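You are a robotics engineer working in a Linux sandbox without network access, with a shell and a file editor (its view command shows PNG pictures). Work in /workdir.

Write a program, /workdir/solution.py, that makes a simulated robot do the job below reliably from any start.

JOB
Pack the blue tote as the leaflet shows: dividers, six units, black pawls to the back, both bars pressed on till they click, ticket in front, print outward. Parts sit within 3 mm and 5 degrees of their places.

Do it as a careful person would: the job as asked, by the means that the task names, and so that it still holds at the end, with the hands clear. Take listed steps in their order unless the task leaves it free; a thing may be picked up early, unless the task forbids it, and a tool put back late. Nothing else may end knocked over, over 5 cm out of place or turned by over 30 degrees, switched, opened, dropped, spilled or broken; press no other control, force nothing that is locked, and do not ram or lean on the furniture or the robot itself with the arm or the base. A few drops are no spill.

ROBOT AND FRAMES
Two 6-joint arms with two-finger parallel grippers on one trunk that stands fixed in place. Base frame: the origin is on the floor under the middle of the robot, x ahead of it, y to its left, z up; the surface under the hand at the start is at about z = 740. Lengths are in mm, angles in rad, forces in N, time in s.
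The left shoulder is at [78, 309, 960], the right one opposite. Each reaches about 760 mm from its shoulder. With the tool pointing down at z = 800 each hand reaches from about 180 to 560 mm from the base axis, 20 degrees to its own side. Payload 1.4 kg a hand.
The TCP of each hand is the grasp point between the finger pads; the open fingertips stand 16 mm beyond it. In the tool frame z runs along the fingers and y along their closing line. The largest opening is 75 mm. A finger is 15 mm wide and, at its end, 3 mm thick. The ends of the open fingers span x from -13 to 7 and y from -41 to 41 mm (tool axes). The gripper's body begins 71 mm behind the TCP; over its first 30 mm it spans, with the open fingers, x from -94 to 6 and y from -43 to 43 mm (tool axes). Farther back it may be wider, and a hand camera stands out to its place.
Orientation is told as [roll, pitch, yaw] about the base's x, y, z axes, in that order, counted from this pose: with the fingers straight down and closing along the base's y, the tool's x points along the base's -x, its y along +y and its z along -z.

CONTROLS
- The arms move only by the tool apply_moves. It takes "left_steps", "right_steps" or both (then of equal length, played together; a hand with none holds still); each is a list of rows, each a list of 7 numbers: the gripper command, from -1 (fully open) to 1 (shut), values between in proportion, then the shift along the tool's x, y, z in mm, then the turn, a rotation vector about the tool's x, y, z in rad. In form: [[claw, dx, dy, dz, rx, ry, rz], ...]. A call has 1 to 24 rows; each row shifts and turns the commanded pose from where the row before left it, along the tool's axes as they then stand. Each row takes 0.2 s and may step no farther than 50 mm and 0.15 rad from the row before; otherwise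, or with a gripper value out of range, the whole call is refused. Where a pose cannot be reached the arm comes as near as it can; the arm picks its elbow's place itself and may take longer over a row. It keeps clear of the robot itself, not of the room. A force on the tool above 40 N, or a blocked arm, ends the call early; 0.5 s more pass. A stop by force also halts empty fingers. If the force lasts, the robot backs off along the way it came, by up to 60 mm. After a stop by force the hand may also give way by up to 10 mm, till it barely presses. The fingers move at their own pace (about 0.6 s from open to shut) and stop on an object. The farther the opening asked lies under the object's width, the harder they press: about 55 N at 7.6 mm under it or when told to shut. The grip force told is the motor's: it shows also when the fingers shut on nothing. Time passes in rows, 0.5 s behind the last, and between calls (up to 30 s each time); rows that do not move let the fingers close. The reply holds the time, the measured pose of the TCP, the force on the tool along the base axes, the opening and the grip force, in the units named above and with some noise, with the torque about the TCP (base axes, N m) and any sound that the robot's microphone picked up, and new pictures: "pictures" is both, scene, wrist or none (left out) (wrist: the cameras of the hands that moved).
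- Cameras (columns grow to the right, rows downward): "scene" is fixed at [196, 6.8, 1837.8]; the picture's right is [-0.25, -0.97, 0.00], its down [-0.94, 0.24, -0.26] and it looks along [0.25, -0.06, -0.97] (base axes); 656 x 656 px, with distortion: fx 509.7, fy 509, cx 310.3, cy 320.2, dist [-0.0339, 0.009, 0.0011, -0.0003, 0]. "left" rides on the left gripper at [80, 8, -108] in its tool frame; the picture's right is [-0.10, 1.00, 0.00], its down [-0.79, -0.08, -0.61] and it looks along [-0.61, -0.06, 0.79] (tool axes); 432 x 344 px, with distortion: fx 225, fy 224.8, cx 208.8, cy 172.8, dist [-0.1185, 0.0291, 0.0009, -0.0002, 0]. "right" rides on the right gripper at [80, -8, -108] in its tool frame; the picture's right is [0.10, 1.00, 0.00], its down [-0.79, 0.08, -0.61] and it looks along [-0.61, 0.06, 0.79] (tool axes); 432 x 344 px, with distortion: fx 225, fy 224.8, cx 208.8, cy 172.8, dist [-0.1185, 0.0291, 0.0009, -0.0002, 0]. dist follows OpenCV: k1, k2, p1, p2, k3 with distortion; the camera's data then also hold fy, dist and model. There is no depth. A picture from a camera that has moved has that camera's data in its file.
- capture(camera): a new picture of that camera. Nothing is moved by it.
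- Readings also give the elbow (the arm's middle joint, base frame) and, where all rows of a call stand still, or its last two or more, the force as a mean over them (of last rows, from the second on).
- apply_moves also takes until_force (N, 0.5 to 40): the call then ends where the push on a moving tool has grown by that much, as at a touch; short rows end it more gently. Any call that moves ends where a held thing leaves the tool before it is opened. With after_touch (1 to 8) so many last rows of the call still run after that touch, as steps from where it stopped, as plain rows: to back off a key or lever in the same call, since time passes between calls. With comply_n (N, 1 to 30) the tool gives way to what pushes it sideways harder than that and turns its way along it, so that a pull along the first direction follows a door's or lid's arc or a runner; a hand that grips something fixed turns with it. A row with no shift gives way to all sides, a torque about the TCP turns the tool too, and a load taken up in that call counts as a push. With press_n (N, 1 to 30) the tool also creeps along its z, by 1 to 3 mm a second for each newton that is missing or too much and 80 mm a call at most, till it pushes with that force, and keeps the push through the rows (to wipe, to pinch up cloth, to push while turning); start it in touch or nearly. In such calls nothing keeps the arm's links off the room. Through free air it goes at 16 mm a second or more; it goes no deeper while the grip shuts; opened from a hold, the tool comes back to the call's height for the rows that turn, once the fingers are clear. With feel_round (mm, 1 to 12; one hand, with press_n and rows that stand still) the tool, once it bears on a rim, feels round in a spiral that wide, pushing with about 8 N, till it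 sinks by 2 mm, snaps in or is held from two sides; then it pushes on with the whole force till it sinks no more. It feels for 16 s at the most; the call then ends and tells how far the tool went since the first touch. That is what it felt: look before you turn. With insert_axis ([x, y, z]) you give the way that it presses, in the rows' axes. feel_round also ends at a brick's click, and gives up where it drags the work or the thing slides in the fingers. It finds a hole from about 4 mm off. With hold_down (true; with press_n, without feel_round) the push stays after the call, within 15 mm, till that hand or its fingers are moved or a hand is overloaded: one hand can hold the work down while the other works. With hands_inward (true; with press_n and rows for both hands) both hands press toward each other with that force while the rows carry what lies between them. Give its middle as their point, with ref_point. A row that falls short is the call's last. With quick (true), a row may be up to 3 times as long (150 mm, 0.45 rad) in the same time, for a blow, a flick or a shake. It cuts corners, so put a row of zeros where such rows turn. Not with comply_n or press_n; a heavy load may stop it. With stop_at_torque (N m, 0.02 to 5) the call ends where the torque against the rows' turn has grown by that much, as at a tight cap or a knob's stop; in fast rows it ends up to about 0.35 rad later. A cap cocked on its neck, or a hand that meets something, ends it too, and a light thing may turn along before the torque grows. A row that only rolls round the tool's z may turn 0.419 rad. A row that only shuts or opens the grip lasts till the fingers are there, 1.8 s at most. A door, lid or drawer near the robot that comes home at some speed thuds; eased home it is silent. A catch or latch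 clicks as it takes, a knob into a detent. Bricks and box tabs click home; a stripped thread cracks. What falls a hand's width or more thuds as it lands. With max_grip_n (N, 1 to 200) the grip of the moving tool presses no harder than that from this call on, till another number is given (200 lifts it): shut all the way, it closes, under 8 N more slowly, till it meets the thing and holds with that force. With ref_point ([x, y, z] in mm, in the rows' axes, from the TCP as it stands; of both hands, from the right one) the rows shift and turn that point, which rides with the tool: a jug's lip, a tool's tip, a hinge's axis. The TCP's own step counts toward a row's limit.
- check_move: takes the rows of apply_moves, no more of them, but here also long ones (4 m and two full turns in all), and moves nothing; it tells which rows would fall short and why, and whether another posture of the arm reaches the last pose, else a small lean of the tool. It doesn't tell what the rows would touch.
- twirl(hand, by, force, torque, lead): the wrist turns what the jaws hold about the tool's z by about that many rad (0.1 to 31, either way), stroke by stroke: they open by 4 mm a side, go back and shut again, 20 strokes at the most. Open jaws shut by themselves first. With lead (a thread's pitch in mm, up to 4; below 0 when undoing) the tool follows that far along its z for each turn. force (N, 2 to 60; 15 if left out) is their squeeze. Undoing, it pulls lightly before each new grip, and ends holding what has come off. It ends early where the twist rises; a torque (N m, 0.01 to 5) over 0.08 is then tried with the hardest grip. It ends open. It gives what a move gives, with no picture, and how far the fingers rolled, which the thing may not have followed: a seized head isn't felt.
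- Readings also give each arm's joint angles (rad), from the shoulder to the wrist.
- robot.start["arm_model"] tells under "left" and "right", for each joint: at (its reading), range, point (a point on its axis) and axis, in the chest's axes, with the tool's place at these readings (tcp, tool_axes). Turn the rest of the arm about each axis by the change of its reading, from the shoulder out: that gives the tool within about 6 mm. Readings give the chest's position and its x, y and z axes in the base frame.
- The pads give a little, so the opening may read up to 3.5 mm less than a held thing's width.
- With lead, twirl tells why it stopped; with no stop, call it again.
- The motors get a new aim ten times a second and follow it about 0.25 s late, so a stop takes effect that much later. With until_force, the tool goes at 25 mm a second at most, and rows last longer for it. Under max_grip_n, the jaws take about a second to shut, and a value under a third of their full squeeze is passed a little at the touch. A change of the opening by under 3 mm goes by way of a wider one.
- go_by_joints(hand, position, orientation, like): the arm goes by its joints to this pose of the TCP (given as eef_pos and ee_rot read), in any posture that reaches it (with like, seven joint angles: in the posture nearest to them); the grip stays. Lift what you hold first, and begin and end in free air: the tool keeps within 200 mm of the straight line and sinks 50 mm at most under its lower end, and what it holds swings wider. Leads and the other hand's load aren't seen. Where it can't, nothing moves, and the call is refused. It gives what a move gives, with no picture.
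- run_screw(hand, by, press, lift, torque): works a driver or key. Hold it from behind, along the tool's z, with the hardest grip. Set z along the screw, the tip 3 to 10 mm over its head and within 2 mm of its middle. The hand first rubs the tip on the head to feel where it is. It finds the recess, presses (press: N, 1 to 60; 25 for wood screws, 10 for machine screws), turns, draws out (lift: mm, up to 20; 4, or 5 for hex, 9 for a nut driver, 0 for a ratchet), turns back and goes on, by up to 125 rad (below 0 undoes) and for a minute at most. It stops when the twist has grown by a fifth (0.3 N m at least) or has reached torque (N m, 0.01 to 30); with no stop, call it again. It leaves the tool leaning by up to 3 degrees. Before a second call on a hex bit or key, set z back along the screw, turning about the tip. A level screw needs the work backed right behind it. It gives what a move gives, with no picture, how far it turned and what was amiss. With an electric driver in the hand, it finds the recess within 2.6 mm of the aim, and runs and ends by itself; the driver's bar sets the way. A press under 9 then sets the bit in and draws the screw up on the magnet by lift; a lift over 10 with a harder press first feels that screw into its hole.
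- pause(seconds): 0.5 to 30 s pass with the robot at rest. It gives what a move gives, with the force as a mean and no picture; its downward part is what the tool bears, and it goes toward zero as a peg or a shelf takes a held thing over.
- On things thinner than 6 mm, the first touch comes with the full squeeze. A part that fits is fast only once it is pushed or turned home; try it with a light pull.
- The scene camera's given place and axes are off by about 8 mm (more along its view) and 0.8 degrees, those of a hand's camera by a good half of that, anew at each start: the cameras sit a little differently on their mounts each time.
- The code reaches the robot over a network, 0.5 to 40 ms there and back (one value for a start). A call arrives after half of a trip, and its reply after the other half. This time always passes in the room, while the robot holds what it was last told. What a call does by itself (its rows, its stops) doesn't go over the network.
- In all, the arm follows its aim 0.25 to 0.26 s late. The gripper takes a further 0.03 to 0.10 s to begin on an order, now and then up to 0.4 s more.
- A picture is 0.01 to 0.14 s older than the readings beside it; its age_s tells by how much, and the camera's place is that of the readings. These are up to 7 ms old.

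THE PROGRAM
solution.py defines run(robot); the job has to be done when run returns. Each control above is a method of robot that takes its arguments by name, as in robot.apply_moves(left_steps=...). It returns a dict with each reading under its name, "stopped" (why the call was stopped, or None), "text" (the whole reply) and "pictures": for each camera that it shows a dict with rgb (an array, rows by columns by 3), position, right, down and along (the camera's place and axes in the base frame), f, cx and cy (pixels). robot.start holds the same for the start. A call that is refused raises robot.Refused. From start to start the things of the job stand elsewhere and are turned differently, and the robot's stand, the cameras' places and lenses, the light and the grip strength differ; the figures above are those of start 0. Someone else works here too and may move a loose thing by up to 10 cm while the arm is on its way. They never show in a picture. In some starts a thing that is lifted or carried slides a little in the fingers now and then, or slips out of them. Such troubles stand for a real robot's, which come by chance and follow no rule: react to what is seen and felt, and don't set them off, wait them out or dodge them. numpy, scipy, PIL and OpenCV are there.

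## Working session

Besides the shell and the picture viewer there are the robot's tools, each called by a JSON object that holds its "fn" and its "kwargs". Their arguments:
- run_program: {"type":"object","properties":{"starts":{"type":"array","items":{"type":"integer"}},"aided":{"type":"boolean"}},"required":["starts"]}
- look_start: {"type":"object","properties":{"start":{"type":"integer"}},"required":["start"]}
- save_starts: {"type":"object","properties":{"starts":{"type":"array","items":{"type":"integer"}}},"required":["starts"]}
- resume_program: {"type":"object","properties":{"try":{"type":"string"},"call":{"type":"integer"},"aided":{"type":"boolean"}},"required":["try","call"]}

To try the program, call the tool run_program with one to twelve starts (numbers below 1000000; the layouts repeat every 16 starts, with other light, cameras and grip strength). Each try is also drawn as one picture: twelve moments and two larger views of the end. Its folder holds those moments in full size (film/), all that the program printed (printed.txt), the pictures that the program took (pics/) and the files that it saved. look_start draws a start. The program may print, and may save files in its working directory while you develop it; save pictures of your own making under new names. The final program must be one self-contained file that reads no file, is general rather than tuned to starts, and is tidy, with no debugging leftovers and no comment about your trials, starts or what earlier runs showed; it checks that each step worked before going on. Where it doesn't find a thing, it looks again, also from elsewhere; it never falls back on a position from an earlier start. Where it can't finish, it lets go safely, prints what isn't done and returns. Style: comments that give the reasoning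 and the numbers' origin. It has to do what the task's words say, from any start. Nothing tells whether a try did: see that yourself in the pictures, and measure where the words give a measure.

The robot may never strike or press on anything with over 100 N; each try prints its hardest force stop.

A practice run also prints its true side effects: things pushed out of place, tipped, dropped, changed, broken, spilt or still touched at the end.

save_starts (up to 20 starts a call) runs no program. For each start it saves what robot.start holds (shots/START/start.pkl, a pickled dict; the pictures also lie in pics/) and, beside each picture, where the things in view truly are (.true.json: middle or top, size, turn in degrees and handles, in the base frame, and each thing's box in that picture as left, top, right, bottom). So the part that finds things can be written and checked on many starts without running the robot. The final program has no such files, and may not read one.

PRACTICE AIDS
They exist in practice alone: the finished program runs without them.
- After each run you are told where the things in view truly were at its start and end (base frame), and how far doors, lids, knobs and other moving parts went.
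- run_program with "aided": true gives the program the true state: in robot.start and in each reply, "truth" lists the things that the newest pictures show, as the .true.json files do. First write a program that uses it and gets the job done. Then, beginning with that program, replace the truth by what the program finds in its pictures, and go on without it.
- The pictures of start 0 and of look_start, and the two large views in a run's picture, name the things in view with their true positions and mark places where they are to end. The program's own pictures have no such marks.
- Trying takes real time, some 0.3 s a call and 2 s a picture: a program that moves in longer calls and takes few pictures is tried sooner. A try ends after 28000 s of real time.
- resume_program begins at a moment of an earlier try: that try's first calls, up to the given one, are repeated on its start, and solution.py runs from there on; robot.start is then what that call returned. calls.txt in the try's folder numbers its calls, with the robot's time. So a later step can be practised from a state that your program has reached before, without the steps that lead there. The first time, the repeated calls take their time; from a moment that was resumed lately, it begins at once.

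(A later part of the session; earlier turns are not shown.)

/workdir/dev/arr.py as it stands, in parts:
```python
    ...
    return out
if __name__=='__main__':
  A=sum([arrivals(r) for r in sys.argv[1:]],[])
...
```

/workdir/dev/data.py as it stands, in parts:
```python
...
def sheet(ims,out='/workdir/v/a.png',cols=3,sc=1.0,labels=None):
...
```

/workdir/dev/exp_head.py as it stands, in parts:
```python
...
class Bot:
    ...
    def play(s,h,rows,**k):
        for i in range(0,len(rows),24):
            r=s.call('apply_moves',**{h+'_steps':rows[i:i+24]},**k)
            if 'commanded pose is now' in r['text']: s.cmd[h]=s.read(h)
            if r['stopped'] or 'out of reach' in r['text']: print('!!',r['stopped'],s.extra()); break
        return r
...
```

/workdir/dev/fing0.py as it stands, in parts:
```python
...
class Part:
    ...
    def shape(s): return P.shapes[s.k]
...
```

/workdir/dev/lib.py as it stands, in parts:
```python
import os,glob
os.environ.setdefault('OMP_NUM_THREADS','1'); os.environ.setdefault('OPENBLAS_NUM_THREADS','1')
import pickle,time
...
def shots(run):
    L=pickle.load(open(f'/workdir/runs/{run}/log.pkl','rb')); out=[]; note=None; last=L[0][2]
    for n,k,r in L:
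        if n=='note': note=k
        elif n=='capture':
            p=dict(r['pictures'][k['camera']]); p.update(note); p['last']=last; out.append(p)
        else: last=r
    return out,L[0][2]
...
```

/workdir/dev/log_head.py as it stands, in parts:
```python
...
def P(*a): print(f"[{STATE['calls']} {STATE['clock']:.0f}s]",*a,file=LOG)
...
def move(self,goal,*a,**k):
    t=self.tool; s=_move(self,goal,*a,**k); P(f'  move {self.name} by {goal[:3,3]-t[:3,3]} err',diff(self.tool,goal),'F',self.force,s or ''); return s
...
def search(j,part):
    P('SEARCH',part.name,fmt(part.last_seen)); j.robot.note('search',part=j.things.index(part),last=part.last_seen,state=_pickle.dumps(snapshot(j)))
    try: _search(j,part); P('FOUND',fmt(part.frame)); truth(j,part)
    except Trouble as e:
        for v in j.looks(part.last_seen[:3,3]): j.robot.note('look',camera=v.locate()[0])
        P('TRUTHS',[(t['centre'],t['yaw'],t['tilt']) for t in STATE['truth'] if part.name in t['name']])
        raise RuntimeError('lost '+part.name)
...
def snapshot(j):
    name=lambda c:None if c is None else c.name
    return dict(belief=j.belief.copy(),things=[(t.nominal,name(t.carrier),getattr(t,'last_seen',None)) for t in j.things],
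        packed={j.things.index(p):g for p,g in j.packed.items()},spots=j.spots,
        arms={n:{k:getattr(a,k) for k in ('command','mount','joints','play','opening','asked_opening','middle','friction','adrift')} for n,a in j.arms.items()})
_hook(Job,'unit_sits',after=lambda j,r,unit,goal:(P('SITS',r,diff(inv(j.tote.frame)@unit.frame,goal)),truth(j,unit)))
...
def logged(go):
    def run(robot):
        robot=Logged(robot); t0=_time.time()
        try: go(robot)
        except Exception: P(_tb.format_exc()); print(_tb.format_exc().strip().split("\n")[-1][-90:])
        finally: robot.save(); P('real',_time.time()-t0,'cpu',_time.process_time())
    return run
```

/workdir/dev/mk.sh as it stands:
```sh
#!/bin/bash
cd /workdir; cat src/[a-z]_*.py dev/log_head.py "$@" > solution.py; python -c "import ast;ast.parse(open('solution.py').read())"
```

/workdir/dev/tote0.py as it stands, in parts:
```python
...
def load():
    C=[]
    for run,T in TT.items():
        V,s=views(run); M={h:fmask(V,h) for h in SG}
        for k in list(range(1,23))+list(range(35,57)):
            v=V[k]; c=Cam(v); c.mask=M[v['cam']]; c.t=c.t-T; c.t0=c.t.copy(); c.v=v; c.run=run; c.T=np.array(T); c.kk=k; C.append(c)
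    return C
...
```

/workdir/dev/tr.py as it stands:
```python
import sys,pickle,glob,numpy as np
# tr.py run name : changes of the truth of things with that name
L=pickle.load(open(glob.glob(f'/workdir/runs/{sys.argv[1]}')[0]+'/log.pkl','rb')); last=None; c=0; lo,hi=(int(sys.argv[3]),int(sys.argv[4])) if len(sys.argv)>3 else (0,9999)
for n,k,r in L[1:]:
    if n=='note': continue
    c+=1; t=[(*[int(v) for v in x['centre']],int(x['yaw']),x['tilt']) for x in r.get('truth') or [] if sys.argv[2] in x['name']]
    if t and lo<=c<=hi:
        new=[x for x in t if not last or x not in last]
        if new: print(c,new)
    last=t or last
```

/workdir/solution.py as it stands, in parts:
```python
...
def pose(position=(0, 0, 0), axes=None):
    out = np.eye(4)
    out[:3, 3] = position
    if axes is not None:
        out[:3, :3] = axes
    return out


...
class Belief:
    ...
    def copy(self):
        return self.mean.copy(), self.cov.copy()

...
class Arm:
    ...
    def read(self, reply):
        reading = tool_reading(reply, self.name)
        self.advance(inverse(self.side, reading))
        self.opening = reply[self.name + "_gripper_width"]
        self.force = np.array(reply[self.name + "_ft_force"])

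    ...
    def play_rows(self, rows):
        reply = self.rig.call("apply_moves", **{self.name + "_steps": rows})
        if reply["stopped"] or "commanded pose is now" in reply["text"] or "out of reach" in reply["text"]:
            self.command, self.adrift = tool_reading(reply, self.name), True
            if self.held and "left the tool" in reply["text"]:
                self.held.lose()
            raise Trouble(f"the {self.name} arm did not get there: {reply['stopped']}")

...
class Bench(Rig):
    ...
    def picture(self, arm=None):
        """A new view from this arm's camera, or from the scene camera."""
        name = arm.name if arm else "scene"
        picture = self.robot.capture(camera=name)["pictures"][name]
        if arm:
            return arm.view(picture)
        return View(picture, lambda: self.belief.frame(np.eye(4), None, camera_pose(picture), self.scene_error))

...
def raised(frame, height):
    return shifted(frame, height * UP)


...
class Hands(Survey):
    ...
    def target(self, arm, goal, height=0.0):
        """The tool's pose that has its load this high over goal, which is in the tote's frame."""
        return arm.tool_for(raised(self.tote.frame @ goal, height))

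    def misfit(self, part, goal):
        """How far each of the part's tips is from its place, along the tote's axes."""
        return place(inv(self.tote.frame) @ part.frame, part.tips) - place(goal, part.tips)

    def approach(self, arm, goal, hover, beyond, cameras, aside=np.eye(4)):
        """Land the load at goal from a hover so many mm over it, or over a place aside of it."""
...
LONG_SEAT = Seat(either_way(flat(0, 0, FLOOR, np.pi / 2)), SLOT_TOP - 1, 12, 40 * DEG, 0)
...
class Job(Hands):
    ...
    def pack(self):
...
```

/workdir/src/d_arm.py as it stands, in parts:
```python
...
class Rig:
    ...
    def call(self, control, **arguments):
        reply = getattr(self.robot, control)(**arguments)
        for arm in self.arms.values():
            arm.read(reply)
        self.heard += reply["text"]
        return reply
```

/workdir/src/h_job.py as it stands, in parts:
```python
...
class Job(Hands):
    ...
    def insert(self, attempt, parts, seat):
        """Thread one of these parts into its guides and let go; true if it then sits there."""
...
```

```bash
cd /workdir; python dev/tr.py 015_start5 long 44 78; cat > dev/strokes.py <<'E'
import re,sys,glob
for d in sorted(glob.glob(f'/workdir/runs/{sys.argv[1]}_*')):
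    out=[];on=False
    for l in open(d+'/log.txt'):
        if 'PICK' in l: name=l.split('PICK ')[1].split('[')[0]; lean=l.split()[-1]
        if 'land 1 ' in l: on=True; out=[]
        elif on and 'move' in l:
            v=[float(x) for x in re.findall(r'-?\d+\.\d*',l.split('by')[1])]
            out.append(('S' if abs(v[2])<4 else '')+f'({v[3]:.0f},{v[4]:.0f},{v[5]:.0f}|F{v[-1]:.0f})'.replace('-0','0'))
        elif on and 'threaded' in l:
            on=False; h=[float(x) for x in re.findall(r'-?\d+\.\d*',l.split('threaded')[1])]
            if sys.argv[2] in name and cnt.get((d,name),0)<2: print(d.split('start')[1],name[6:11],lean,''.join(out),f'h {h[2]:.0f} {h[5]:.0f}'); cnt[d,name]=cnt.get((d,name),0)+1
        cnt=globals().get('cnt',{})
E
python dev/strokes.py 015 divider
```

```text
44 [(454, 68, 855, 90, 1)]
47 [(451, 66, 825, 90, 0)]
50 [(450, 65, 823, 90, 0)]
52 [(452, 67, 812, 90, 0)]
53 [(452, 68, 806, 90, 1)]
56 [(451, 66, 811, 90, 0)]
57 [(452, 66, 805, 90, 0)]
60 [(449, 64, 807, 90, 1)]
61 [(449, 65, 807, 90, 0)]
62 [(450, 65, 805, 90, 0)]
66 [(447, 63, 806, 90, 0)]
67 [(448, 63, 805, 90, 0)]
70 [(448, 63, 806, 90, 0)]
71 [(447, 63, 805, 90, 0)]
72 [(448, 63, 804, 90, 1)]
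75 [(446, 61, 806, 90, 0)]
76 [(439, 56, 833, 90, 3)]
77 [(438, 54, 883, 90, 3)]
0 long  25 (0,0,-4|F-1)(0,0,2|F-2)(0,0,4|F-1)(0,0,4|F2) h -1 -1
0 short 20 S(0,0,2|F0)(0,0,-1|F-1)(0,0,0|F0)(0,0,4|F1)(0,0,1|F2)(0,0,6|F5) h 1 1
0 short 20 (0,0,-1|F-1)(-1,0,-1|F0)(0,0,0|F-1)(1,0,5|F2) h 0 -0
10 long  50 S(1,-1,-2|F0)(0,-1,1|F0)(1,2,4|F-2)S(0,1,0|F-1)(0,1,1|F0)(0,1,2|F-1)(0,0,6|F2) h 1 1
11 long  40 (0,1,4|F0)(-2,0,-2|F-1)(0,0,5|F-2)(1,0,5|F-1)(0,0,5|F0)(0,0,6|F0) h 2 1
11 short 35 (0,-1,0|F-1)(-1,-1,1|F-1)(0,-1,-2|F0)(1,1,3|F3)(0,1,6|F5) h 1 1
11 short 20 (2,0,2|F1)S(-1,-1,-1|F0)(-2,0,-1|F-1)S(-1,0,0|F-1)(-1,0,1|F0)(0,0,-1|F-1)(0,0,6|F2) h 2 1
115 long  30 S(-1,0,-1|F-2)(0,0,-1|F0)(0,0,1|F-2)(0,0,-3|F-1)(0,0,5|F2) h 0 -0
115 short 25 (-2,-1,0|F0)S(2,1,-2|F0)(1,1,2|F0)(1,1,1|F0)(0,0,3|F0)(0,0,6|F2) h 2 1
115 short 15 (0,1,-2|F-1)(0,0,1|F-1)(0,0,0|F0)(0,2,5|F3) h 0 -1
13 long  20 (0,1,2|F0)(2,2,8|F0) h 37 35
13 hort  20 (0,0,0|F0)(0,0,0|F-1)(1,0,1|F0)(1,0,2|F2)(1,0,5|F5) h 1 0
14 long  35 S(0,0,0|F-1)(-1,0,0|F-1)(0,0,-1|F-2)(1,0,1|F0)(0,0,2|F1)(0,1,6|F3) h 1 -0
14 short 25 (2,1,2|F0)S(2,1,0|F-1)(2,1,9|F2) h 38 36
14 short 25 S(3,1,0|F-1)(10,5,10|F3) h 62 53
2 long  10 (1,0,1|F0)(0,0,0|F0)(0,1,0|F0)(0,1,2|F1)(0,1,5|F6) h -0 0
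2 short 15 (0,0,0|F0)(0,0,1|F-1)(0,0,1|F0)(-1,0,1|F2)(0,0,6|F3) h 1 1
2 short 10 (1,0,0|F-1)(1,0,0|F-1)(0,0,-3|F-2)(0,-1,4|F3)(0,-1,5|F1) h 0 0
3 long  30 S(1,0,1|F0)(1,0,3|F-1)(0,0,-1|F-2)(0,0,-3|F-1)(0,0,4|F0)(0,0,4|F0) h -0 -1
3 short 25 (-1,0,0|F-1)(1,0,3|F-1)(0,0,-3|F-1)(0,0,2|F0)(0,0,6|F3) h 1 1
3 short 20 (0,0,1|F-1)(0,0,0|F-1)(-1,0,-2|F0)(0,0,4|F3)(0,0,5|F1) h 0 0
4 long  25 (-1,0,2|F0)(-1,0,-2|F-1)(0,0,3|F0)(0,0,2|F0)(0,0,6|F4) h 1 0
4 short 25 (3,3,8|F2) h 55 51
4 short 25 (2,1,5|F0) h 47 44
5 long  20 (1,1,3|F0)(1,1,7|F3) h 36 34
5 long  20 S(-2,0,2|F-1)(4,5,11|F5) h 59 52
6 long  20 (1,0,1|F0)(0,0,-3|F0)(0,0,2|F0)(0,0,4|F2)(0,0,6|F2) h 1 0
8 long  30 (1,1,-2|F0)(0,0,0|F0)(0,0,1|F0)(1,1,1|F2)(0,0,4|F2) h -0 -1
8 short 35 (0,0,1|F-1)(0,0,2|F0)(0,-1,-2|F0)(0,0,5|F0)(0,0,6|F1) h 2 1
8 short 20 (0,0,1|F-1)(0,0,2|F-1)(0,0,0|F-1)(0,1,2|F0)(1,1,6|F2) h 2 1
```

```bash
cd /workdir/dev; cat > pic.py <<'E'
import sys,pickle,glob,cv2,numpy as np
from data import sheet
# pic.py run call[:x0,y0,x1,y1] ... raw pictures by call number
L=[x for x in pickle.load(open(glob.glob(f'/workdir/runs/{sys.argv[1]}')[0]+'/log.pkl','rb')) if x[0]!='note']; ims=[]; W=int(sys.argv[2])
for a in sys.argv[3:]:
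    n,*b=a.split(':'); im=list(L[int(n)][2]['pictures'].values())[0]['rgb']
    if im.shape[0]!=im.shape[1]: im=im[::-1,::-1]
    h,w=im.shape[:2]; x0,y0,x1,y1=map(float,b[0].split(',')) if b else (0,0,1,1)
    c=im[int(y0*h):int(y1*h),int(x0*w):int(x1*w)]; ims.append(cv2.resize(c,None,fx=W/c.shape[1],fy=W/c.shape[1],interpolation=cv2.INTER_CUBIC))
sheet(ims,cols=max(1,1500//W),labels=[a.split(':')[0] for a in sys.argv[3:]])
E
python pic.py 015_start5 740 54 55
```

```text
(no output)
```

View /workdir/v/a.png

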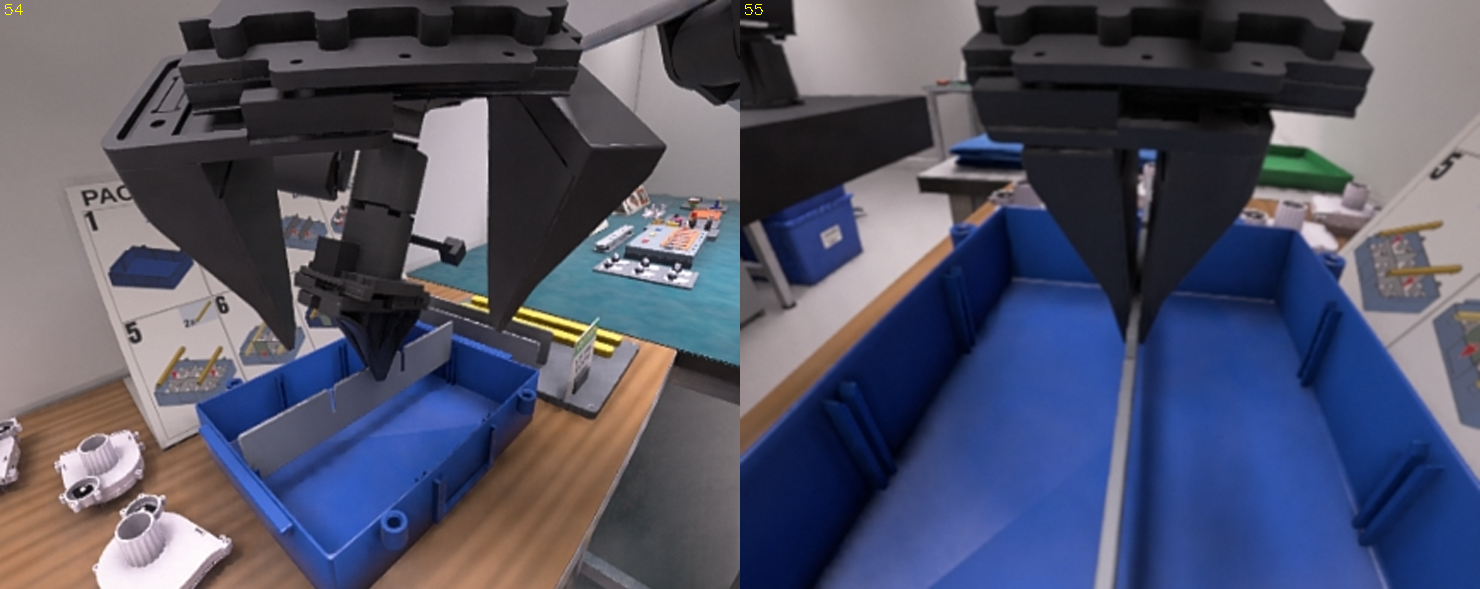

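```bash
cd /workdir/dev; python pic.py 015_start5 490 54:0.52,0.5,0.7,0.72 55:0.07,0.6,0.3,0.88 55:0.8,0.7,1,0.95 63:0.52,0.5,0.7,0.72 73:0.52,0.5,0.7,0.72 73:0.26,0.65,0.44,0.87
```

```text
(no output)
```

View /workdir/v/a.png

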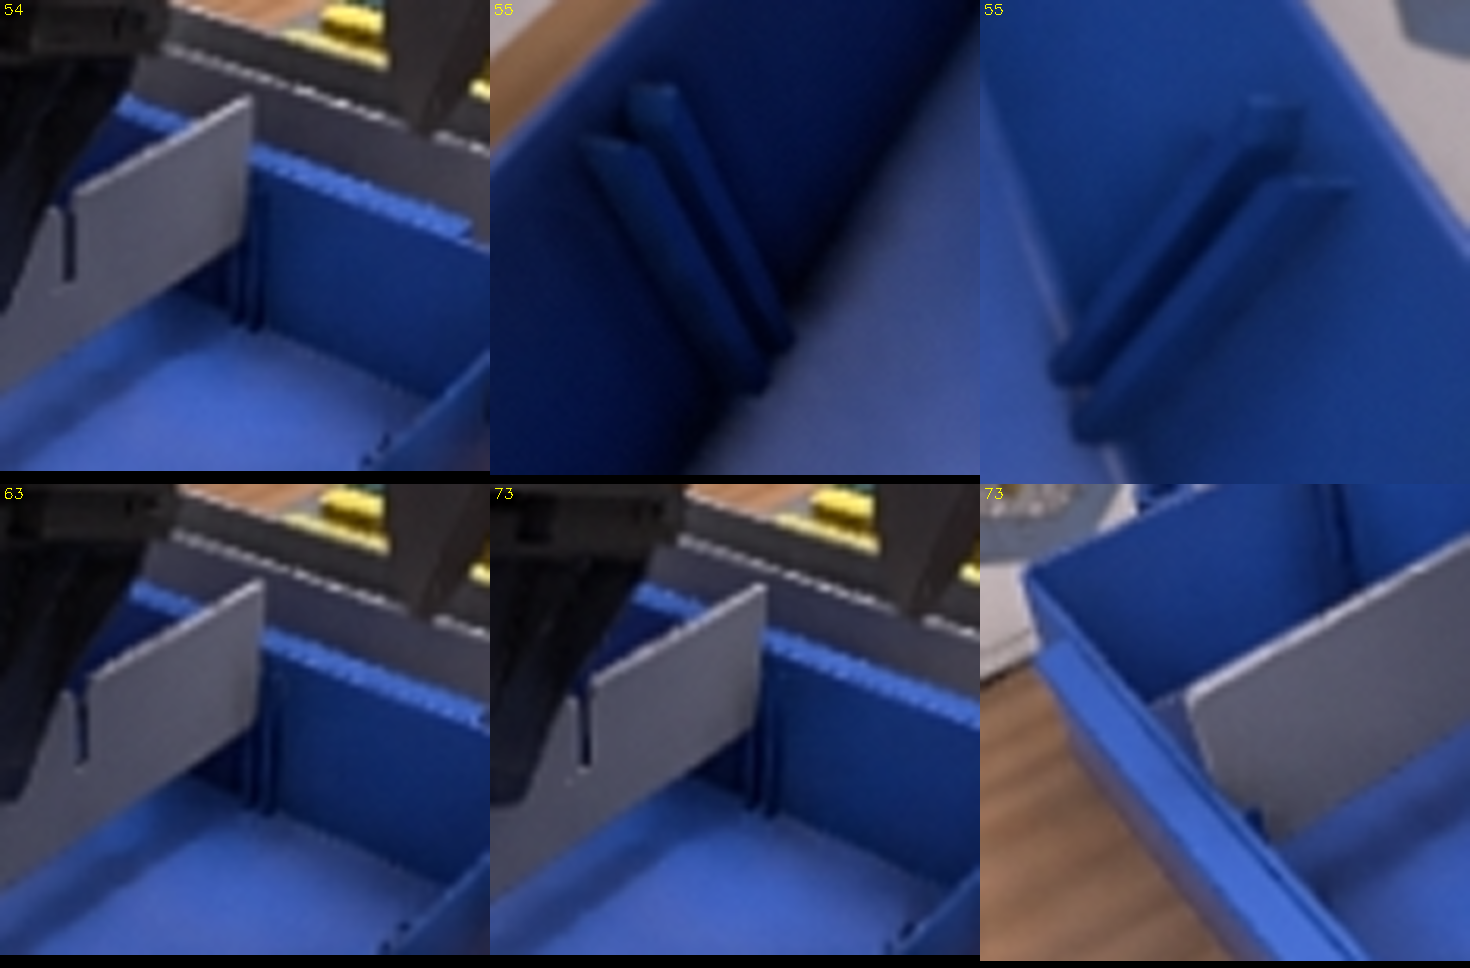

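```bash
cd /workdir; cat > dev/esterr.py <<'E'
import re,sys,glob,pickle,numpy as np
np.set_printoptions(precision=1,suppress=True)
sys.path.insert(0,'/workdir/dev')
rows={}
for d in sorted(glob.glob(f'/workdir/runs/{sys.argv[1]}_*')):
    L=[x[2].get('truth') for x in pickle.load(open(d+'/log.pkl','rb')) if x[0]!='note']; T=None; tot=[]
    for t in L:
        T=next((x for x in t or [] if 'tote' in x['name']),T); tot.append(T)
    prev=None
    for l in open(d+'/log.txt'):
        if 'PICK' in l: name=l.split('PICK ')[1].split('[')[0].split(None,1)[1].strip(); first=True
        if '  load' in l: prev=l
        if ('land 1 ' in l or 'land 3.5' in l) and first and prev:
            first=False; c=int(prev[1:].split()[0]); v=np.array([float(x) for x in re.findall(r'-?\d+\.\d*',prev.split('load')[1])][:6])
            if not tot[c] or abs(tot[c]['yaw']+90)>0: continue
            off={'long divider':25,'short divider':25,'bar':1,'ticket':37,'unit':27}[name]
            cs=[np.array(x['centre'])-[*tot[c]['centre'][:2],740+off] for x in L[c] if name in x['name']]
            if name=='unit': v[:2]-=3.8*np.array([np.cos(np.radians(v[5])),np.sin(np.radians(v[5]))])
            if cs: e=min((v[:3]-x for x in cs),key=np.linalg.norm); rows.setdefault(name,[]).append(e); rows.setdefault(name+'_s',[]).append(d.split('start')[1])
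for k in ('long divider','short divider','bar','ticket','unit'):
    if k in rows:
        e=np.array(rows[k]); print(k,len(e),'mean',e.mean(0),'sd',e.std(0))
        if 'div' in k: print('  ',' '.join(f'{s}:{x[0]:.1f},{x[1]:.1f}' for s,x in zip(rows[k+'_s'],e)))
E
python dev/esterr.py 015
```

```text
long divider 12 mean [ 0.3 -0.7  0.6] sd [0.5 1.  1.2]
   0:0.6,-1.2 10:0.0,-0.7 11:0.7,-1.7 115:0.3,0.7 13:-0.1,-2.0 14:1.0,-0.1 2:0.8,0.2 3:0.1,-1.1 4:0.1,0.0 5:-0.2,-1.5 6:0.9,1.0 8:-0.5,-1.8
short divider 16 mean [-0.2 -0.1  1.2] sd [0.8 0.5 0.7]
   0:-2.1,-0.9 0:0.3,0.4 11:-1.5,-0.7 11:-0.2,0.6 115:0.2,-0.3 115:-0.6,-0.1 13:1.1,-0.2 14:0.2,-0.2 2:0.0,0.1 2:-0.2,0.0 3:0.0,-0.7 3:-0.8,0.3 4:0.1,-0.2 4:1.3,0.9 8:-0.2,-0.3 8:-0.4,0.2
bar 4 mean [-0.6 -0.4  0.4] sd [0.4 0.4 0.5]
ticket 2 mean [-0.1 -0.1 -0.2] sd [0.4 0.1 0.6]
unit 32 mean [ 0.4 -0.7  0. ] sd [0.8 0.9 0.7]
```

```bash
cd /workdir/dev; python pic.py 015_start5 490 45:0.25,0.5,0.45,0.8 45:0.52,0.42,0.68,0.66 29:0.12,0.65,0.32,0.95
```

```text
(no output)
```

View /workdir/v/a.png

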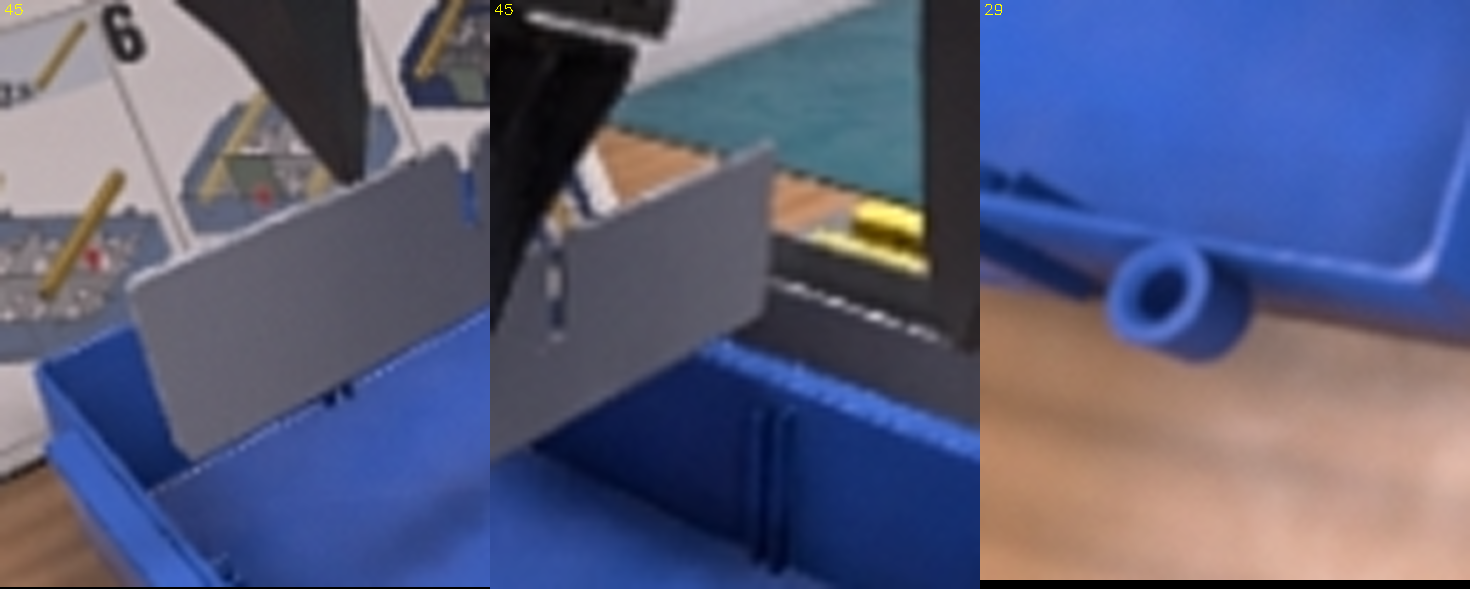

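```bash
cd /workdir/dev; cat > snap.py <<'E'
"""snap.py RUN CALL [name]: replay a run's own program on its logged replies; save the job's state just before call CALL+1"""
import sys,os,pickle,glob,tempfile
os.environ.setdefault('OMP_NUM_THREADS','1'); os.environ.setdefault('OPENBLAS_NUM_THREADS','1')
class Stop(BaseException): pass
def snapshot(j):
    name=lambda c:None if c is None else c.name
    return dict(belief=j.belief.copy(),things=[(t.nominal,name(t.carrier),getattr(t,'last_seen',None)) for t in j.things],
        packed={j.things.index(p):g for p,g in j.packed.items()},spots=j.spots,leg_end=getattr(j,'leg_end',None),
        arms={n:{k:getattr(a,k) for k in ('command','mount','joints','play','opening','asked_opening','middle','friction','adrift')} for n,a in j.arms.items()})
def make(run,call):
    d=glob.glob(f'/workdir/runs/{run}')[0]; L=[x for x in pickle.load(open(d+'/log.pkl','rb')) if x[0]!='note']
    os.chdir(tempfile.mkdtemp()); G={'__name__':'x'}; exec(compile(open(d+'/solution.py').read(),'sol','exec'),G); out={}
    class R:
        start=L[0][2]; Refused=type('Refused',(Exception,),{}); n=0
        def note(s,*a,**k): pass
        def __getattr__(s,name):
            def f(**k):
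                if s.n==call:
                    out.update(snapshot(j),start=R.start)
                    if name=='apply_moves':   # the planned motion has already changed joints and command
                        for h,a in out['arms'].items(): a.update(saved[h])
                    raise Stop
                s.n+=1; assert L[s.n][0]==name,(s.n,name,L[s.n][0]); return L[s.n][2]
            return f
    j=G['Job'](R()); saved={}; _call=j.call
    def call_(c,**k):
        r=_call(c,**k); saved.update({h:dict(command=a.command.copy(),joints=a.joints.copy(),play=a.play.copy(),asked_opening=a.asked_opening) for h,a in j.arms.items()}); return r
    j.call=call_
    try: j.pack()
    except Stop: pass
    return out
if __name__=='__main__':
    pickle.dump(make(sys.argv[1],int(sys.argv[2])),open(f'/workdir/dev/snap_{sys.argv[3] if len(sys.argv)>3 else "a"}.pkl','wb'))
E
cat >> log_head.py <<'E'
def restore(robot,s):
    if isinstance(s,str): s=_pickle.load(open(f'/workdir/dev/snap_{s}.pkl','rb'))
    robot.start=s['start']; j=Job(robot); j.belief.restore(s['belief']); j.spots=s['spots']; j.leg_end=s.get('leg_end')
    who={**j.arms,'tote':j.tote,'rack':j.rack,None:None}
    for t,(nominal,carrier,last) in zip(j.things,s['things']):
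        t.nominal,t.carrier,t.last_seen=nominal,who[carrier],last
        if carrier in j.arms: j.arms[carrier].held=t
    j.packed={j.things[k]:g for k,g in s['packed'].items()}
    for n,a in s['arms'].items():
        for k,v in a.items(): setattr(j.arms[n],k,v)
    return j
def T(name): return [(*[int(v) for v in x['centre']],int(x['yaw']),x['tilt']) for x in STATE['truth'] if name in x['name']]
E
time python snap.py 015_start5 46; cat > x1.py <<'E'
def go(robot):
    j=restore(robot,'a'); arm=j.right; part=arm.held; cams=[j.left,arm]; goal=LONG_SEAT.places[0]
    for dx,dy in ((0,0),(1.5,0),(-1.5,0),(0,1.5),(0,-1.5),(-1.5,1.5),(1.5,1.5),(-3,0),(3,0),(3,1.5)):
        aim=goal@pose((dx,dy,0)); P('X TRIAL along',dx,'across',dy)
        j.approach(arm,raised(aim,53),12,0,cams); end=99
        for k in range(9):
            m=j.misfit(part,aim)
            if abs(m[:,:2]).max()>0.8: arm.move(j.target(arm,aim,m[:,2].mean()),trust=3.5)
            end=j.misfit(part,aim)[:,2].mean()-5
            arm.move(j.target(arm,aim,end),4,trust=3.5); j.picture(arm); m=j.misfit(part,goal)
            P('X',f'end {end:.0f}',m.ravel(),T('long'),T('tote'))
            if m[:,2].max()>end+4.5 or m[:,2].max()<27: break
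        for k in range(2):
            arm.move(j.target(arm,aim,j.misfit(part,aim)[:,2].mean()+8),4,trust=3.5); j.picture(arm); P('X up',j.misfit(part,goal).ravel(),T('long'),T('tote'))
        if T('tote') and T('tote')[0][2]>773: P('X WEDGED'); return
        arm.move(j.target(arm,aim,78),8,trust=3.5)
run=logged(go)
E
./mk.sh dev/x1.py; sed -n '44,48p' ../runs/015_start5/calls.txt | cut -c1-100
```

```text
44 128.7 s apply_moves
45 128.7 s capture
46 129.8 s capture
47 131.7 s apply_moves
48 131.7 s capture
real	0m27.173s
user	0m26.048s
sys	0m1.163s
```

{"fn": "resume_program", "kwargs": {"try": "015_start5", "call": 46, "aided": true}}

```text
start 5: the program ran to its end; ended at 436 s after 284 calls; force stops 0; side effects: long divider is still touched; picture: runs/016_start5/film.png
truly, at the start (base frame, mm): long divider middle [440.0, -203.0, 777.0], turned 0.0 degrees; short divider middle [475.0, -127.0, 777.0], turned 0.0 degrees; short divider middle [475.0, -165.0, 777.0], turned 0.0 degrees; finished ratchet unit middle [338.0, 292.0, 767.0], turned 2.0 degrees; finished ratchet unit middle [342.0, 397.0, 767.0], turned -7.0 degrees; finished ratchet unit middle [461.0, 279.0, 767.0], turned -160.0 degrees; finished ratchet unit middle [459.0, 390.0, 767.0], turned 1.0 degrees; finished ratchet unit middle [587.0, 287.0, 767.0], turned 0.0 degrees; finished ratchet unit middle [686.0, 387.0, 767.0], turned 171.0 degrees; lot ticket middle [328.0, -148.0, 789.0], turned -90.0 degrees; yellow stacking bar middle [440.0, -241.0, 753.0], turned -90.0 degrees; yellow stacking bar middle [440.0, -281.0, 753.0], turned -90.0 degrees; blue tote middle [452.0, 65.0, 772.0], turned -90.0 degrees; jack board middle [304.0, -667.0, 755.0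], turned -90.0 degrees; jack board middle [370.0, -667.0, 755.0], turned -90.0 degrees; jack board middle [436.0, -667.0, 755.0], turned -90.0 degrees
truly, at the end (base frame, mm): long divider middle [440.0, 62.0, 844.0], turned 91.0 degrees; short divider middle [475.0, -127.0, 777.0], turned 0.0 degrees; short divider middle [475.0, -165.0, 777.0], turned 0.0 degrees; finished ratchet unit middle [338.0, 292.0, 767.0], turned 2.0 degrees; finished ratchet unit middle [342.0, 397.0, 767.0], turned -7.0 degrees; finished ratchet unit middle [461.0, 279.0, 767.0], turned -160.0 degrees; finished ratchet unit middle [459.0, 390.0, 767.0], turned 1.0 degrees; finished ratchet unit middle [587.0, 287.0, 767.0], turned 0.0 degrees; finished ratchet unit middle [686.0, 387.0, 767.0], turned 171.0 degrees; lot ticket middle [328.0, -148.0, 789.0], turned -90.0 degrees; yellow stacking bar middle [440.0, -241.0, 753.0], turned -90.0 degrees; yellow stacking bar middle [440.0, -281.0, 753.0], turned -90.0 degrees; blue tote middle [446.0, 64.0, 772.0], turned -89.0 degrees; leaflet middle [692.0, 25.0, 873.0], turned -90.0 degrees
```

```bash
cd /workdir; grep "\] X" runs/016_start5/log.txt | sed 's/^[^X]*X //; s/  */ /g; s/, /,/g' | grep -v "^up" | cut -c1-110 | head -90
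```

```text
TRIAL along 0 across 0
end 47 [ 0.3 1.2 48.5 0.3 1.2 47.6] [(453,67,819,90,0)] [(452,65,772,-90,0)]
end 44 [-0.9 -0.3 43.4 -0.9 -0.3 43.3] [(452,66,814,90,0)] [(452,65,772,-90,0)]
end 38 [-0.6 -0.8 39.6 -0.9 -0.8 39.5] [(452,66,810,90,0)] [(452,65,772,-90,0)]
end 37 [-1.1 -1. 36.2 -1.3 -1. 36.6] [(451,65,807,90,0)] [(452,65,772,-90,0)]
end 32 [-1.1 -1.1 31.1 -1.3 -1.1 31.4] [(451,65,802,90,0)] [(452,65,772,-90,0)]
end 26 [-1.1 -1.1 26.5 -1.3 -1.1 26.8] [(451,65,798,90,0)] [(452,65,772,-90,0)]
TRIAL along 1.5 across 0
end 50 [-1.7 0.9 52.3 -1.6 0.9 52.5] [(450,68,823,90,0)] [(452,65,772,-90,0)]
end 48 [-0.2 1.7 49.3 -0.1 1.7 48.7] [(451,69,820,90,0)] [(452,65,772,-90,0)]
end 44 [-0.4 1.7 46.1 -0.4 1.7 45.5] [(451,68,817,90,0)] [(452,65,772,-90,0)]
end 41 [-0.4 1.5 41.4 -0.4 1.5 41.4] [(451,68,812,90,0)] [(452,65,772,-90,0)]
end 36 [-0.5 0.9 33.3 -0.6 0.9 33.4] [(451,67,804,90,0)] [(452,65,772,-90,0)]
end 28 [-1. 0.6 26.6 -1.1 0.6 26.4] [(451,67,797,90,0)] [(452,65,772,-90,0)]
TRIAL along -1.5 across 0
end 53 [-2.2 -3.2 51.6 -2.4 -3.2 52.4] [(450,63,822,90,1)] [(452,65,772,-90,0)]
end 47 [-2. -2.9 46.7 -2.1 -2.9 47.4] [(450,63,817,90,1)] [(452,65,772,-90,0)]
end 42 [-0.5 -1.7 41.9 -0.7 -1.7 41.4] [(451,65,812,90,0)] [(452,65,772,-90,0)]
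end 37 [-0.1 -1.5 39.5 -0.2 -1.5 38.7] [(452,65,810,90,0)] [(452,65,772,-90,0)]
end 34 [-0.5 -1.4 32. -0.6 -1.4 32.2] [(451,65,802,90,0)] [(452,65,772,-90,0)]
end 27 [-0.4 -1.5 26.7 -0.6 -1.5 26.5] [(451,65,797,90,0)] [(452,65,772,-90,0)]
TRIAL along 0 across 1.5
end 51 [-3.3 -0.4 53.1 -3.3 -0.4 52.7] [(448,67,824,90,0)] [(451,65,772,-90,0)]
end 48 [-0.3 1.6 49.6 -0.4 1.6 48.1] [(451,69,820,90,1)] [(451,65,772,-90,0)]
end 44 [-2.9 -0.1 40.5 -2.8 -0.1 40.1] [(448,67,811,90,0)] [(450,64,772,-89,0)]
end 35 [-2.8 -0. 37.1 -2.7 -0. 36.6] [(449,67,807,90,0)] [(450,64,772,-89,0)]
end 32 [-2.2 -0. 35.8 -2.3 -0. 35.3] [(449,67,806,90,0)] [(450,64,772,-89,0)]
end 31 [-2.5 0.3 35.6 -2.4 0.3 35. ] [(449,67,806,90,0)] [(450,64,772,-89,0)]
TRIAL along 0 across -1.5
end 47 [-0.1 -0.3 48.9 -0.1 -0.3 48.8] [(448,64,819,91,1)] [(448,62,772,-89,0)]
end 43 [ 1.1 0.3 43. 0.9 0.3 42.4] [(448,65,813,91,0)] [(448,62,772,-89,0)]
end 38 [ 1.2 0.3 39.4 1.1 0.3 38.6] [(449,65,809,91,0)] [(448,62,772,-89,0)]
end 34 [ 1.2 0.6 37.6 1.1 0.6 36.9] [(449,65,808,91,0)] [(448,62,772,-89,0)]
end 32 [ 0.9 0.7 37.4 0.9 0.7 36.8] [(449,65,808,91,0)] [(448,62,772,-89,0)]
TRIAL along -1.5 across 1.5
end 49 [-1.7 -0.9 53.4 -1.9 -0.9 52.4] [(445,63,823,91,0)] [(447,62,772,-89,0)]
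end 48 [-1.9 -0.5 53.1 -2. -0.5 52. ] [(445,63,823,91,0)] [(447,62,772,-89,0)]
TRIAL along 1.5 across 1.5
end 47 [-1.7 1.2 51.7 -2.1 1.2 50.9] [(445,64,822,91,1)] [(447,62,772,-89,0)]
end 46 [-1.6 1.4 51.6 -2. 1.4 50.7] [(446,64,821,91,0)] [(447,62,772,-89,0)]
TRIAL along -3 across 0
end 51 [ 0.3 -2. 52.3 0.2 -2. 51.2] [(448,61,822,91,0)] [(447,62,772,-89,0)]
end 46 [-0.8 -4.4 46.3 -1.2 -4.4 46.3] [(447,59,817,91,1)] [(447,62,772,-89,0)]
end 41 [-1.3 -4.2 40.5 -1.4 -4.2 41. ] [(447,59,811,91,1)] [(447,62,772,-89,0)]
end 36 [-1. -3.9 35. -1.1 -3.9 35. ] [(447,59,805,91,1)] [(447,62,772,-89,0)]
end 30 [-1.2 -3.7 34.6 -1.3 -3.7 34.5] [(447,59,805,91,1)] [(447,62,772,-89,0)]
TRIAL along 3 across 0
end 50 [-1.8 2.2 50.9 -2.1 2.2 51.1] [(445,64,822,91,1)] [(446,60,772,-89,0)]
end 46 [-1.2 1.6 44.7 -1.7 1.6 45.1] [(445,64,816,91,1)] [(446,60,772,-89,0)]
end 41 [-1.3 1.5 40.5 -1.8 1.5 40.9] [(445,63,812,91,1)] [(446,60,772,-89,0)]
end 36 [-1.5 1.4 32.4 -2. 1.4 32.9] [(445,63,803,91,1)] [(446,61,772,-89,0)]
end 27 [-1.2 1.4 30.9 -1.9 1.4 31.2] [(445,63,802,91,1)] [(446,61,772,-89,0)]
end 26 [-1.2 1.2 28. -1.8 1.2 28.8] [(445,63,799,91,1)] [(446,61,772,-89,0)]
end 24 [-1.6 1.1 22.3 -2. 1.1 23.5] [(445,62,793,91,1)] [(446,61,772,-89,0)]
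TRIAL along 3 across 1.5
end 54 [-3. 1.7 53.6 -3.1 1.7 54.3] [(442,65,825,91,1)] [(446,61,772,-89,0)]
end 49 [-3. 5.5 49.9 -2.6 5.5 46.1] [(443,68,819,91,2)] [(446,64,772,-89,0)]
end 43 [-2.8 5.1 49.8 -2.6 5.1 46.5] [(443,68,819,91,2)] [(446,65,772,-89,0)]
```

```bash
cd /workdir; for s in 0 8; do grep -B13 -m1 "TROUBLE a unit" runs/015_start$s/log.txt | grep -v "see#.*True" | cut -c1-150; done; python dev/tr.py 015_start0 unit 195 218 | cut -c1-90| tail -9; for s in 3 115; do grep -B6 -m1 "TROUBLE the unit" runs/015_start$s/log.txt | cut -c1-150; done; grep PICK runs/015_start3/log.txt | tail -1;  grep PICK runs/015_start115/log.txt | tail -1;  grep PICK runs/015_start0/log.txt | tail -1;  grep PICK runs/015_start8/log.txt | tail -1
```

```text
[196 342s]   aim True in 0: 0.8 -> [-0.8 -0.3 -0.  -0.1  0.   0.1]
[197 343s]   land 0 err [1.3 0.6 3. ] F [1.3 1.  0.4] 
[199 347s]   move right by [ 0.  0. 78.] err [-0.2  0.4 -1. ] r[-0.1  0.1 -0. ] F [4.1 2.3 0.4] 
[199 347s]   width 24.5
[203 361s]   load [-48.4 -89.1  82.8] r[-0.3 -0.2  0.1] inhand [ 1.2  0.1  0.1 -0.   0.7 -0.5]
[204 364s]   move right by [  1.2   0.6 -74.3] err [-6.  -6.1 37.6] r[-3.   0.6  0.9] F [-0.5  1.5 10.8] 
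[205 364s]   load [-54.  -95.9  47.2] r[-2.9 -0.1  0.7] inhand [ 1.4 -0.1 -0.5 -0.1  0.8  0. ]
[212 374s]   aim False in 7: 23.3 -> [-0.4 -0.5 -0.  -0.3 -0.4  0.  -0.4 -0.4 -0.   0.2  0.1 -0.1]
[213 378s]   land 3.5 err [16.3  0.5 32.5 16.1 -0.  29.4 16.6  0.  30.3] F [-2.1  0.9 10.7] 
[216 382s]   move right by [ 0.  0. 55.] err [1.1 0.7 0.8] r[ 0.5 -0.6  0. ] F [-1.7 -1.4 -0.6] 
[218 383s] see#76 False unit:0.25 tote:0.85 doubt 1.7 [ 0. -0. -0.] r[-0. -0. -0.]
[218 383s] TROUBLE a unit is not seen where it was set down
[223 405s]   aim True in 0: 0.6 -> [-0.6  0.2 -0.   0.   0.1 -0. ]
[224 407s]   land 0 err [ 0.4 -0.3  0.5] F [ 0.6  0.  -0.5] 
[226 411s]   move left by [ 0.  0. 78.] err [-1.6  0.5  1.4] r[ 0.   0.1 -0. ] F [-0.7  0.2 -1. ] 
[226 411s]   width 24.6
[232 447s]   load [53.1  4.1 84.4] r[0.2 0.7 0.5] inhand [ 0.2 -0.1 -0.6  0.  -0.   0. ]
[233 450s]   move left by [  4.1  -4.4 -75.7] err [ -2.9 -10.1  27.5] r[-4.6  0.6 -0.7] F [-0.5  1.3  7.5] 
[234 450s]   load [ 54.5 -14.4  37.3] r[-5.2  0.2 -0.9] inhand [ 0.3 -0.1 -0.5  0.1  0.2  0.2]
[241 460s]   aim False in 7: 14.2 -> [ 5.   5.5  0.2  4.9  5.4  0.2  5.   5.3 -0.4  2.  -1.4  0.2]
[242 464s]   land 3.5 err [  4.8 -13.9  30.    4.9 -14.   27.5   4.8 -13.7  32.6] F [-3.1  2.5  7.9] 
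[245 468s]   move left by [ 0.  0. 55.] err [ 1.6  1.2 -1.9] r[-0.  -0.2  0.2] F [ 1.1 -0.4 -0.2] 
[247 469s] see#82 False unit:0.08 tote:0.75 doubt 1.8 [ 0. -0. -0.] r[-0.  0. -0.]
[247 469s] TROUBLE a unit is not seen where it was set down
207 [(493, -179, 816, 180, 3)]
208 [(510, -166, 808, 179, 3)]
209 [(510, -167, 808, 179, 3)]
210 [(509, -167, 808, 179, 3)]
211 [(510, -167, 808, 179, 4)]
212 [(509, -167, 808, 179, 4)]
213 [(510, -169, 804, -179, 8)]
215 [(509, -170, 802, 179, 21)]
216 [(510, -177, 782, 174, 26)]
[144 266s]   aim True in 0: 0.8 -> [ 0.7  0.8 -0.   0.1 -0.1  0.1]
[145 268s]   land 0 err [-0.2 -0.8  2.3] F [ 0.4 -0.4  0.1] 
[147 271s]   move left by [ 0.  0. 78.] err [ -2.5  -0.2 -10.4] r[-0.1  1.1 -0. ] F [ 2.1  0.8 -0.4] 
[147 271s]   width 24.5
[150 282s] see#63 True tote:0.81 doubt 2.8
[151 282s] see#64 True tote:0.75 doubt 0.6
[151 282s] TROUBLE the unit is not seen in the hand
[367 643s]   aim True in 0: 0.6 -> [ 0.6  0.6 -0.  -0.  -0.1  0. ]
[368 645s]   land 0 err [ 0.1 -0.6  2.1] F [ 0.3 -0.6  0. ] 
[370 649s]   move left by [ 0.  0. 78.] err [-2.6  0.8 -9.9] r[ 0.2  1.2 -0. ] F [ 5.1 -2.2  0.1] 
[370 649s]   width 24.6
[372 654s] see#113 True tote:0.73 doubt 1.0
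[373 654s] see#114 True tote:0.74 doubt 0.5
[373 654s] TROUBLE the unit is not seen in the hand
[171 308s] PICK left unit [556.7 175.4] 0 tip [ 2.9 -2.4 37.2] lean 40
[360 630s] PICK left unit [741.1 192.8] -175 tip [-5.7  1.  38.6] lean 60
[188 327s] PICK right unit [435.  123.6] -170 tip [ 1.  -5.7 42.2] lean -25
[215 390s] PICK left unit [394.7 283.3] -178 tip [-0.  -4.3 41.2] lean -15
```

```bash
cd /workdir/dev; python pic.py 015_start3 490 150 155 127; cp ../v/a.png ../v/b.png; python pic.py 015_start115 490 372 377 366; python - <<'E'
import cv2,numpy as np
a=cv2.imread('/workdir/v/b.png');b=cv2.imread('/workdir/v/a.png'); cv2.imwrite('/workdir/v/a.png',np.vstack([a,b]))
E
python tr.py 015_start3 unit 145 156 | cut -c1-100 | tail -3; python tr.py 015_start115 unit 368 378| cut -c1-100 | tail -3
```

```text
146 [(712, 302, 767, -175, 0)]
147 [(709, 302, 833, -175, 2)]
149 [(599, -123, 849, -180, 1)]
371 [(440, 296, 854, -45, 0)]
374 [(436, 294, 842, -45, 2)]
377 [(442, 296, 854, -44, 1)]Traceback (most recent call last):
  File "/workdir/dev/pic.py", line 6, in <module>
    n,*b=a.split(':'); im=list(L[int(n)][2]['pictures'].values())[0]['rgb']
                          ~~~~~~~~~~~~~~~~~~~~~~~~~~~~~~~~~~~~~~~^^^
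IndexError: list index out of range
Traceback (most recent call last):
  File "/workdir/dev/pic.py", line 6, in <module>
    n,*b=a.split(':'); im=list(L[int(n)][2]['pictures'].values())[0]['rgb']
                          ~~~~~~~~~~~~~~~~~~~~~~~~~~~~~~~~~~~~~~~^^^
IndexError: list index out of range
```

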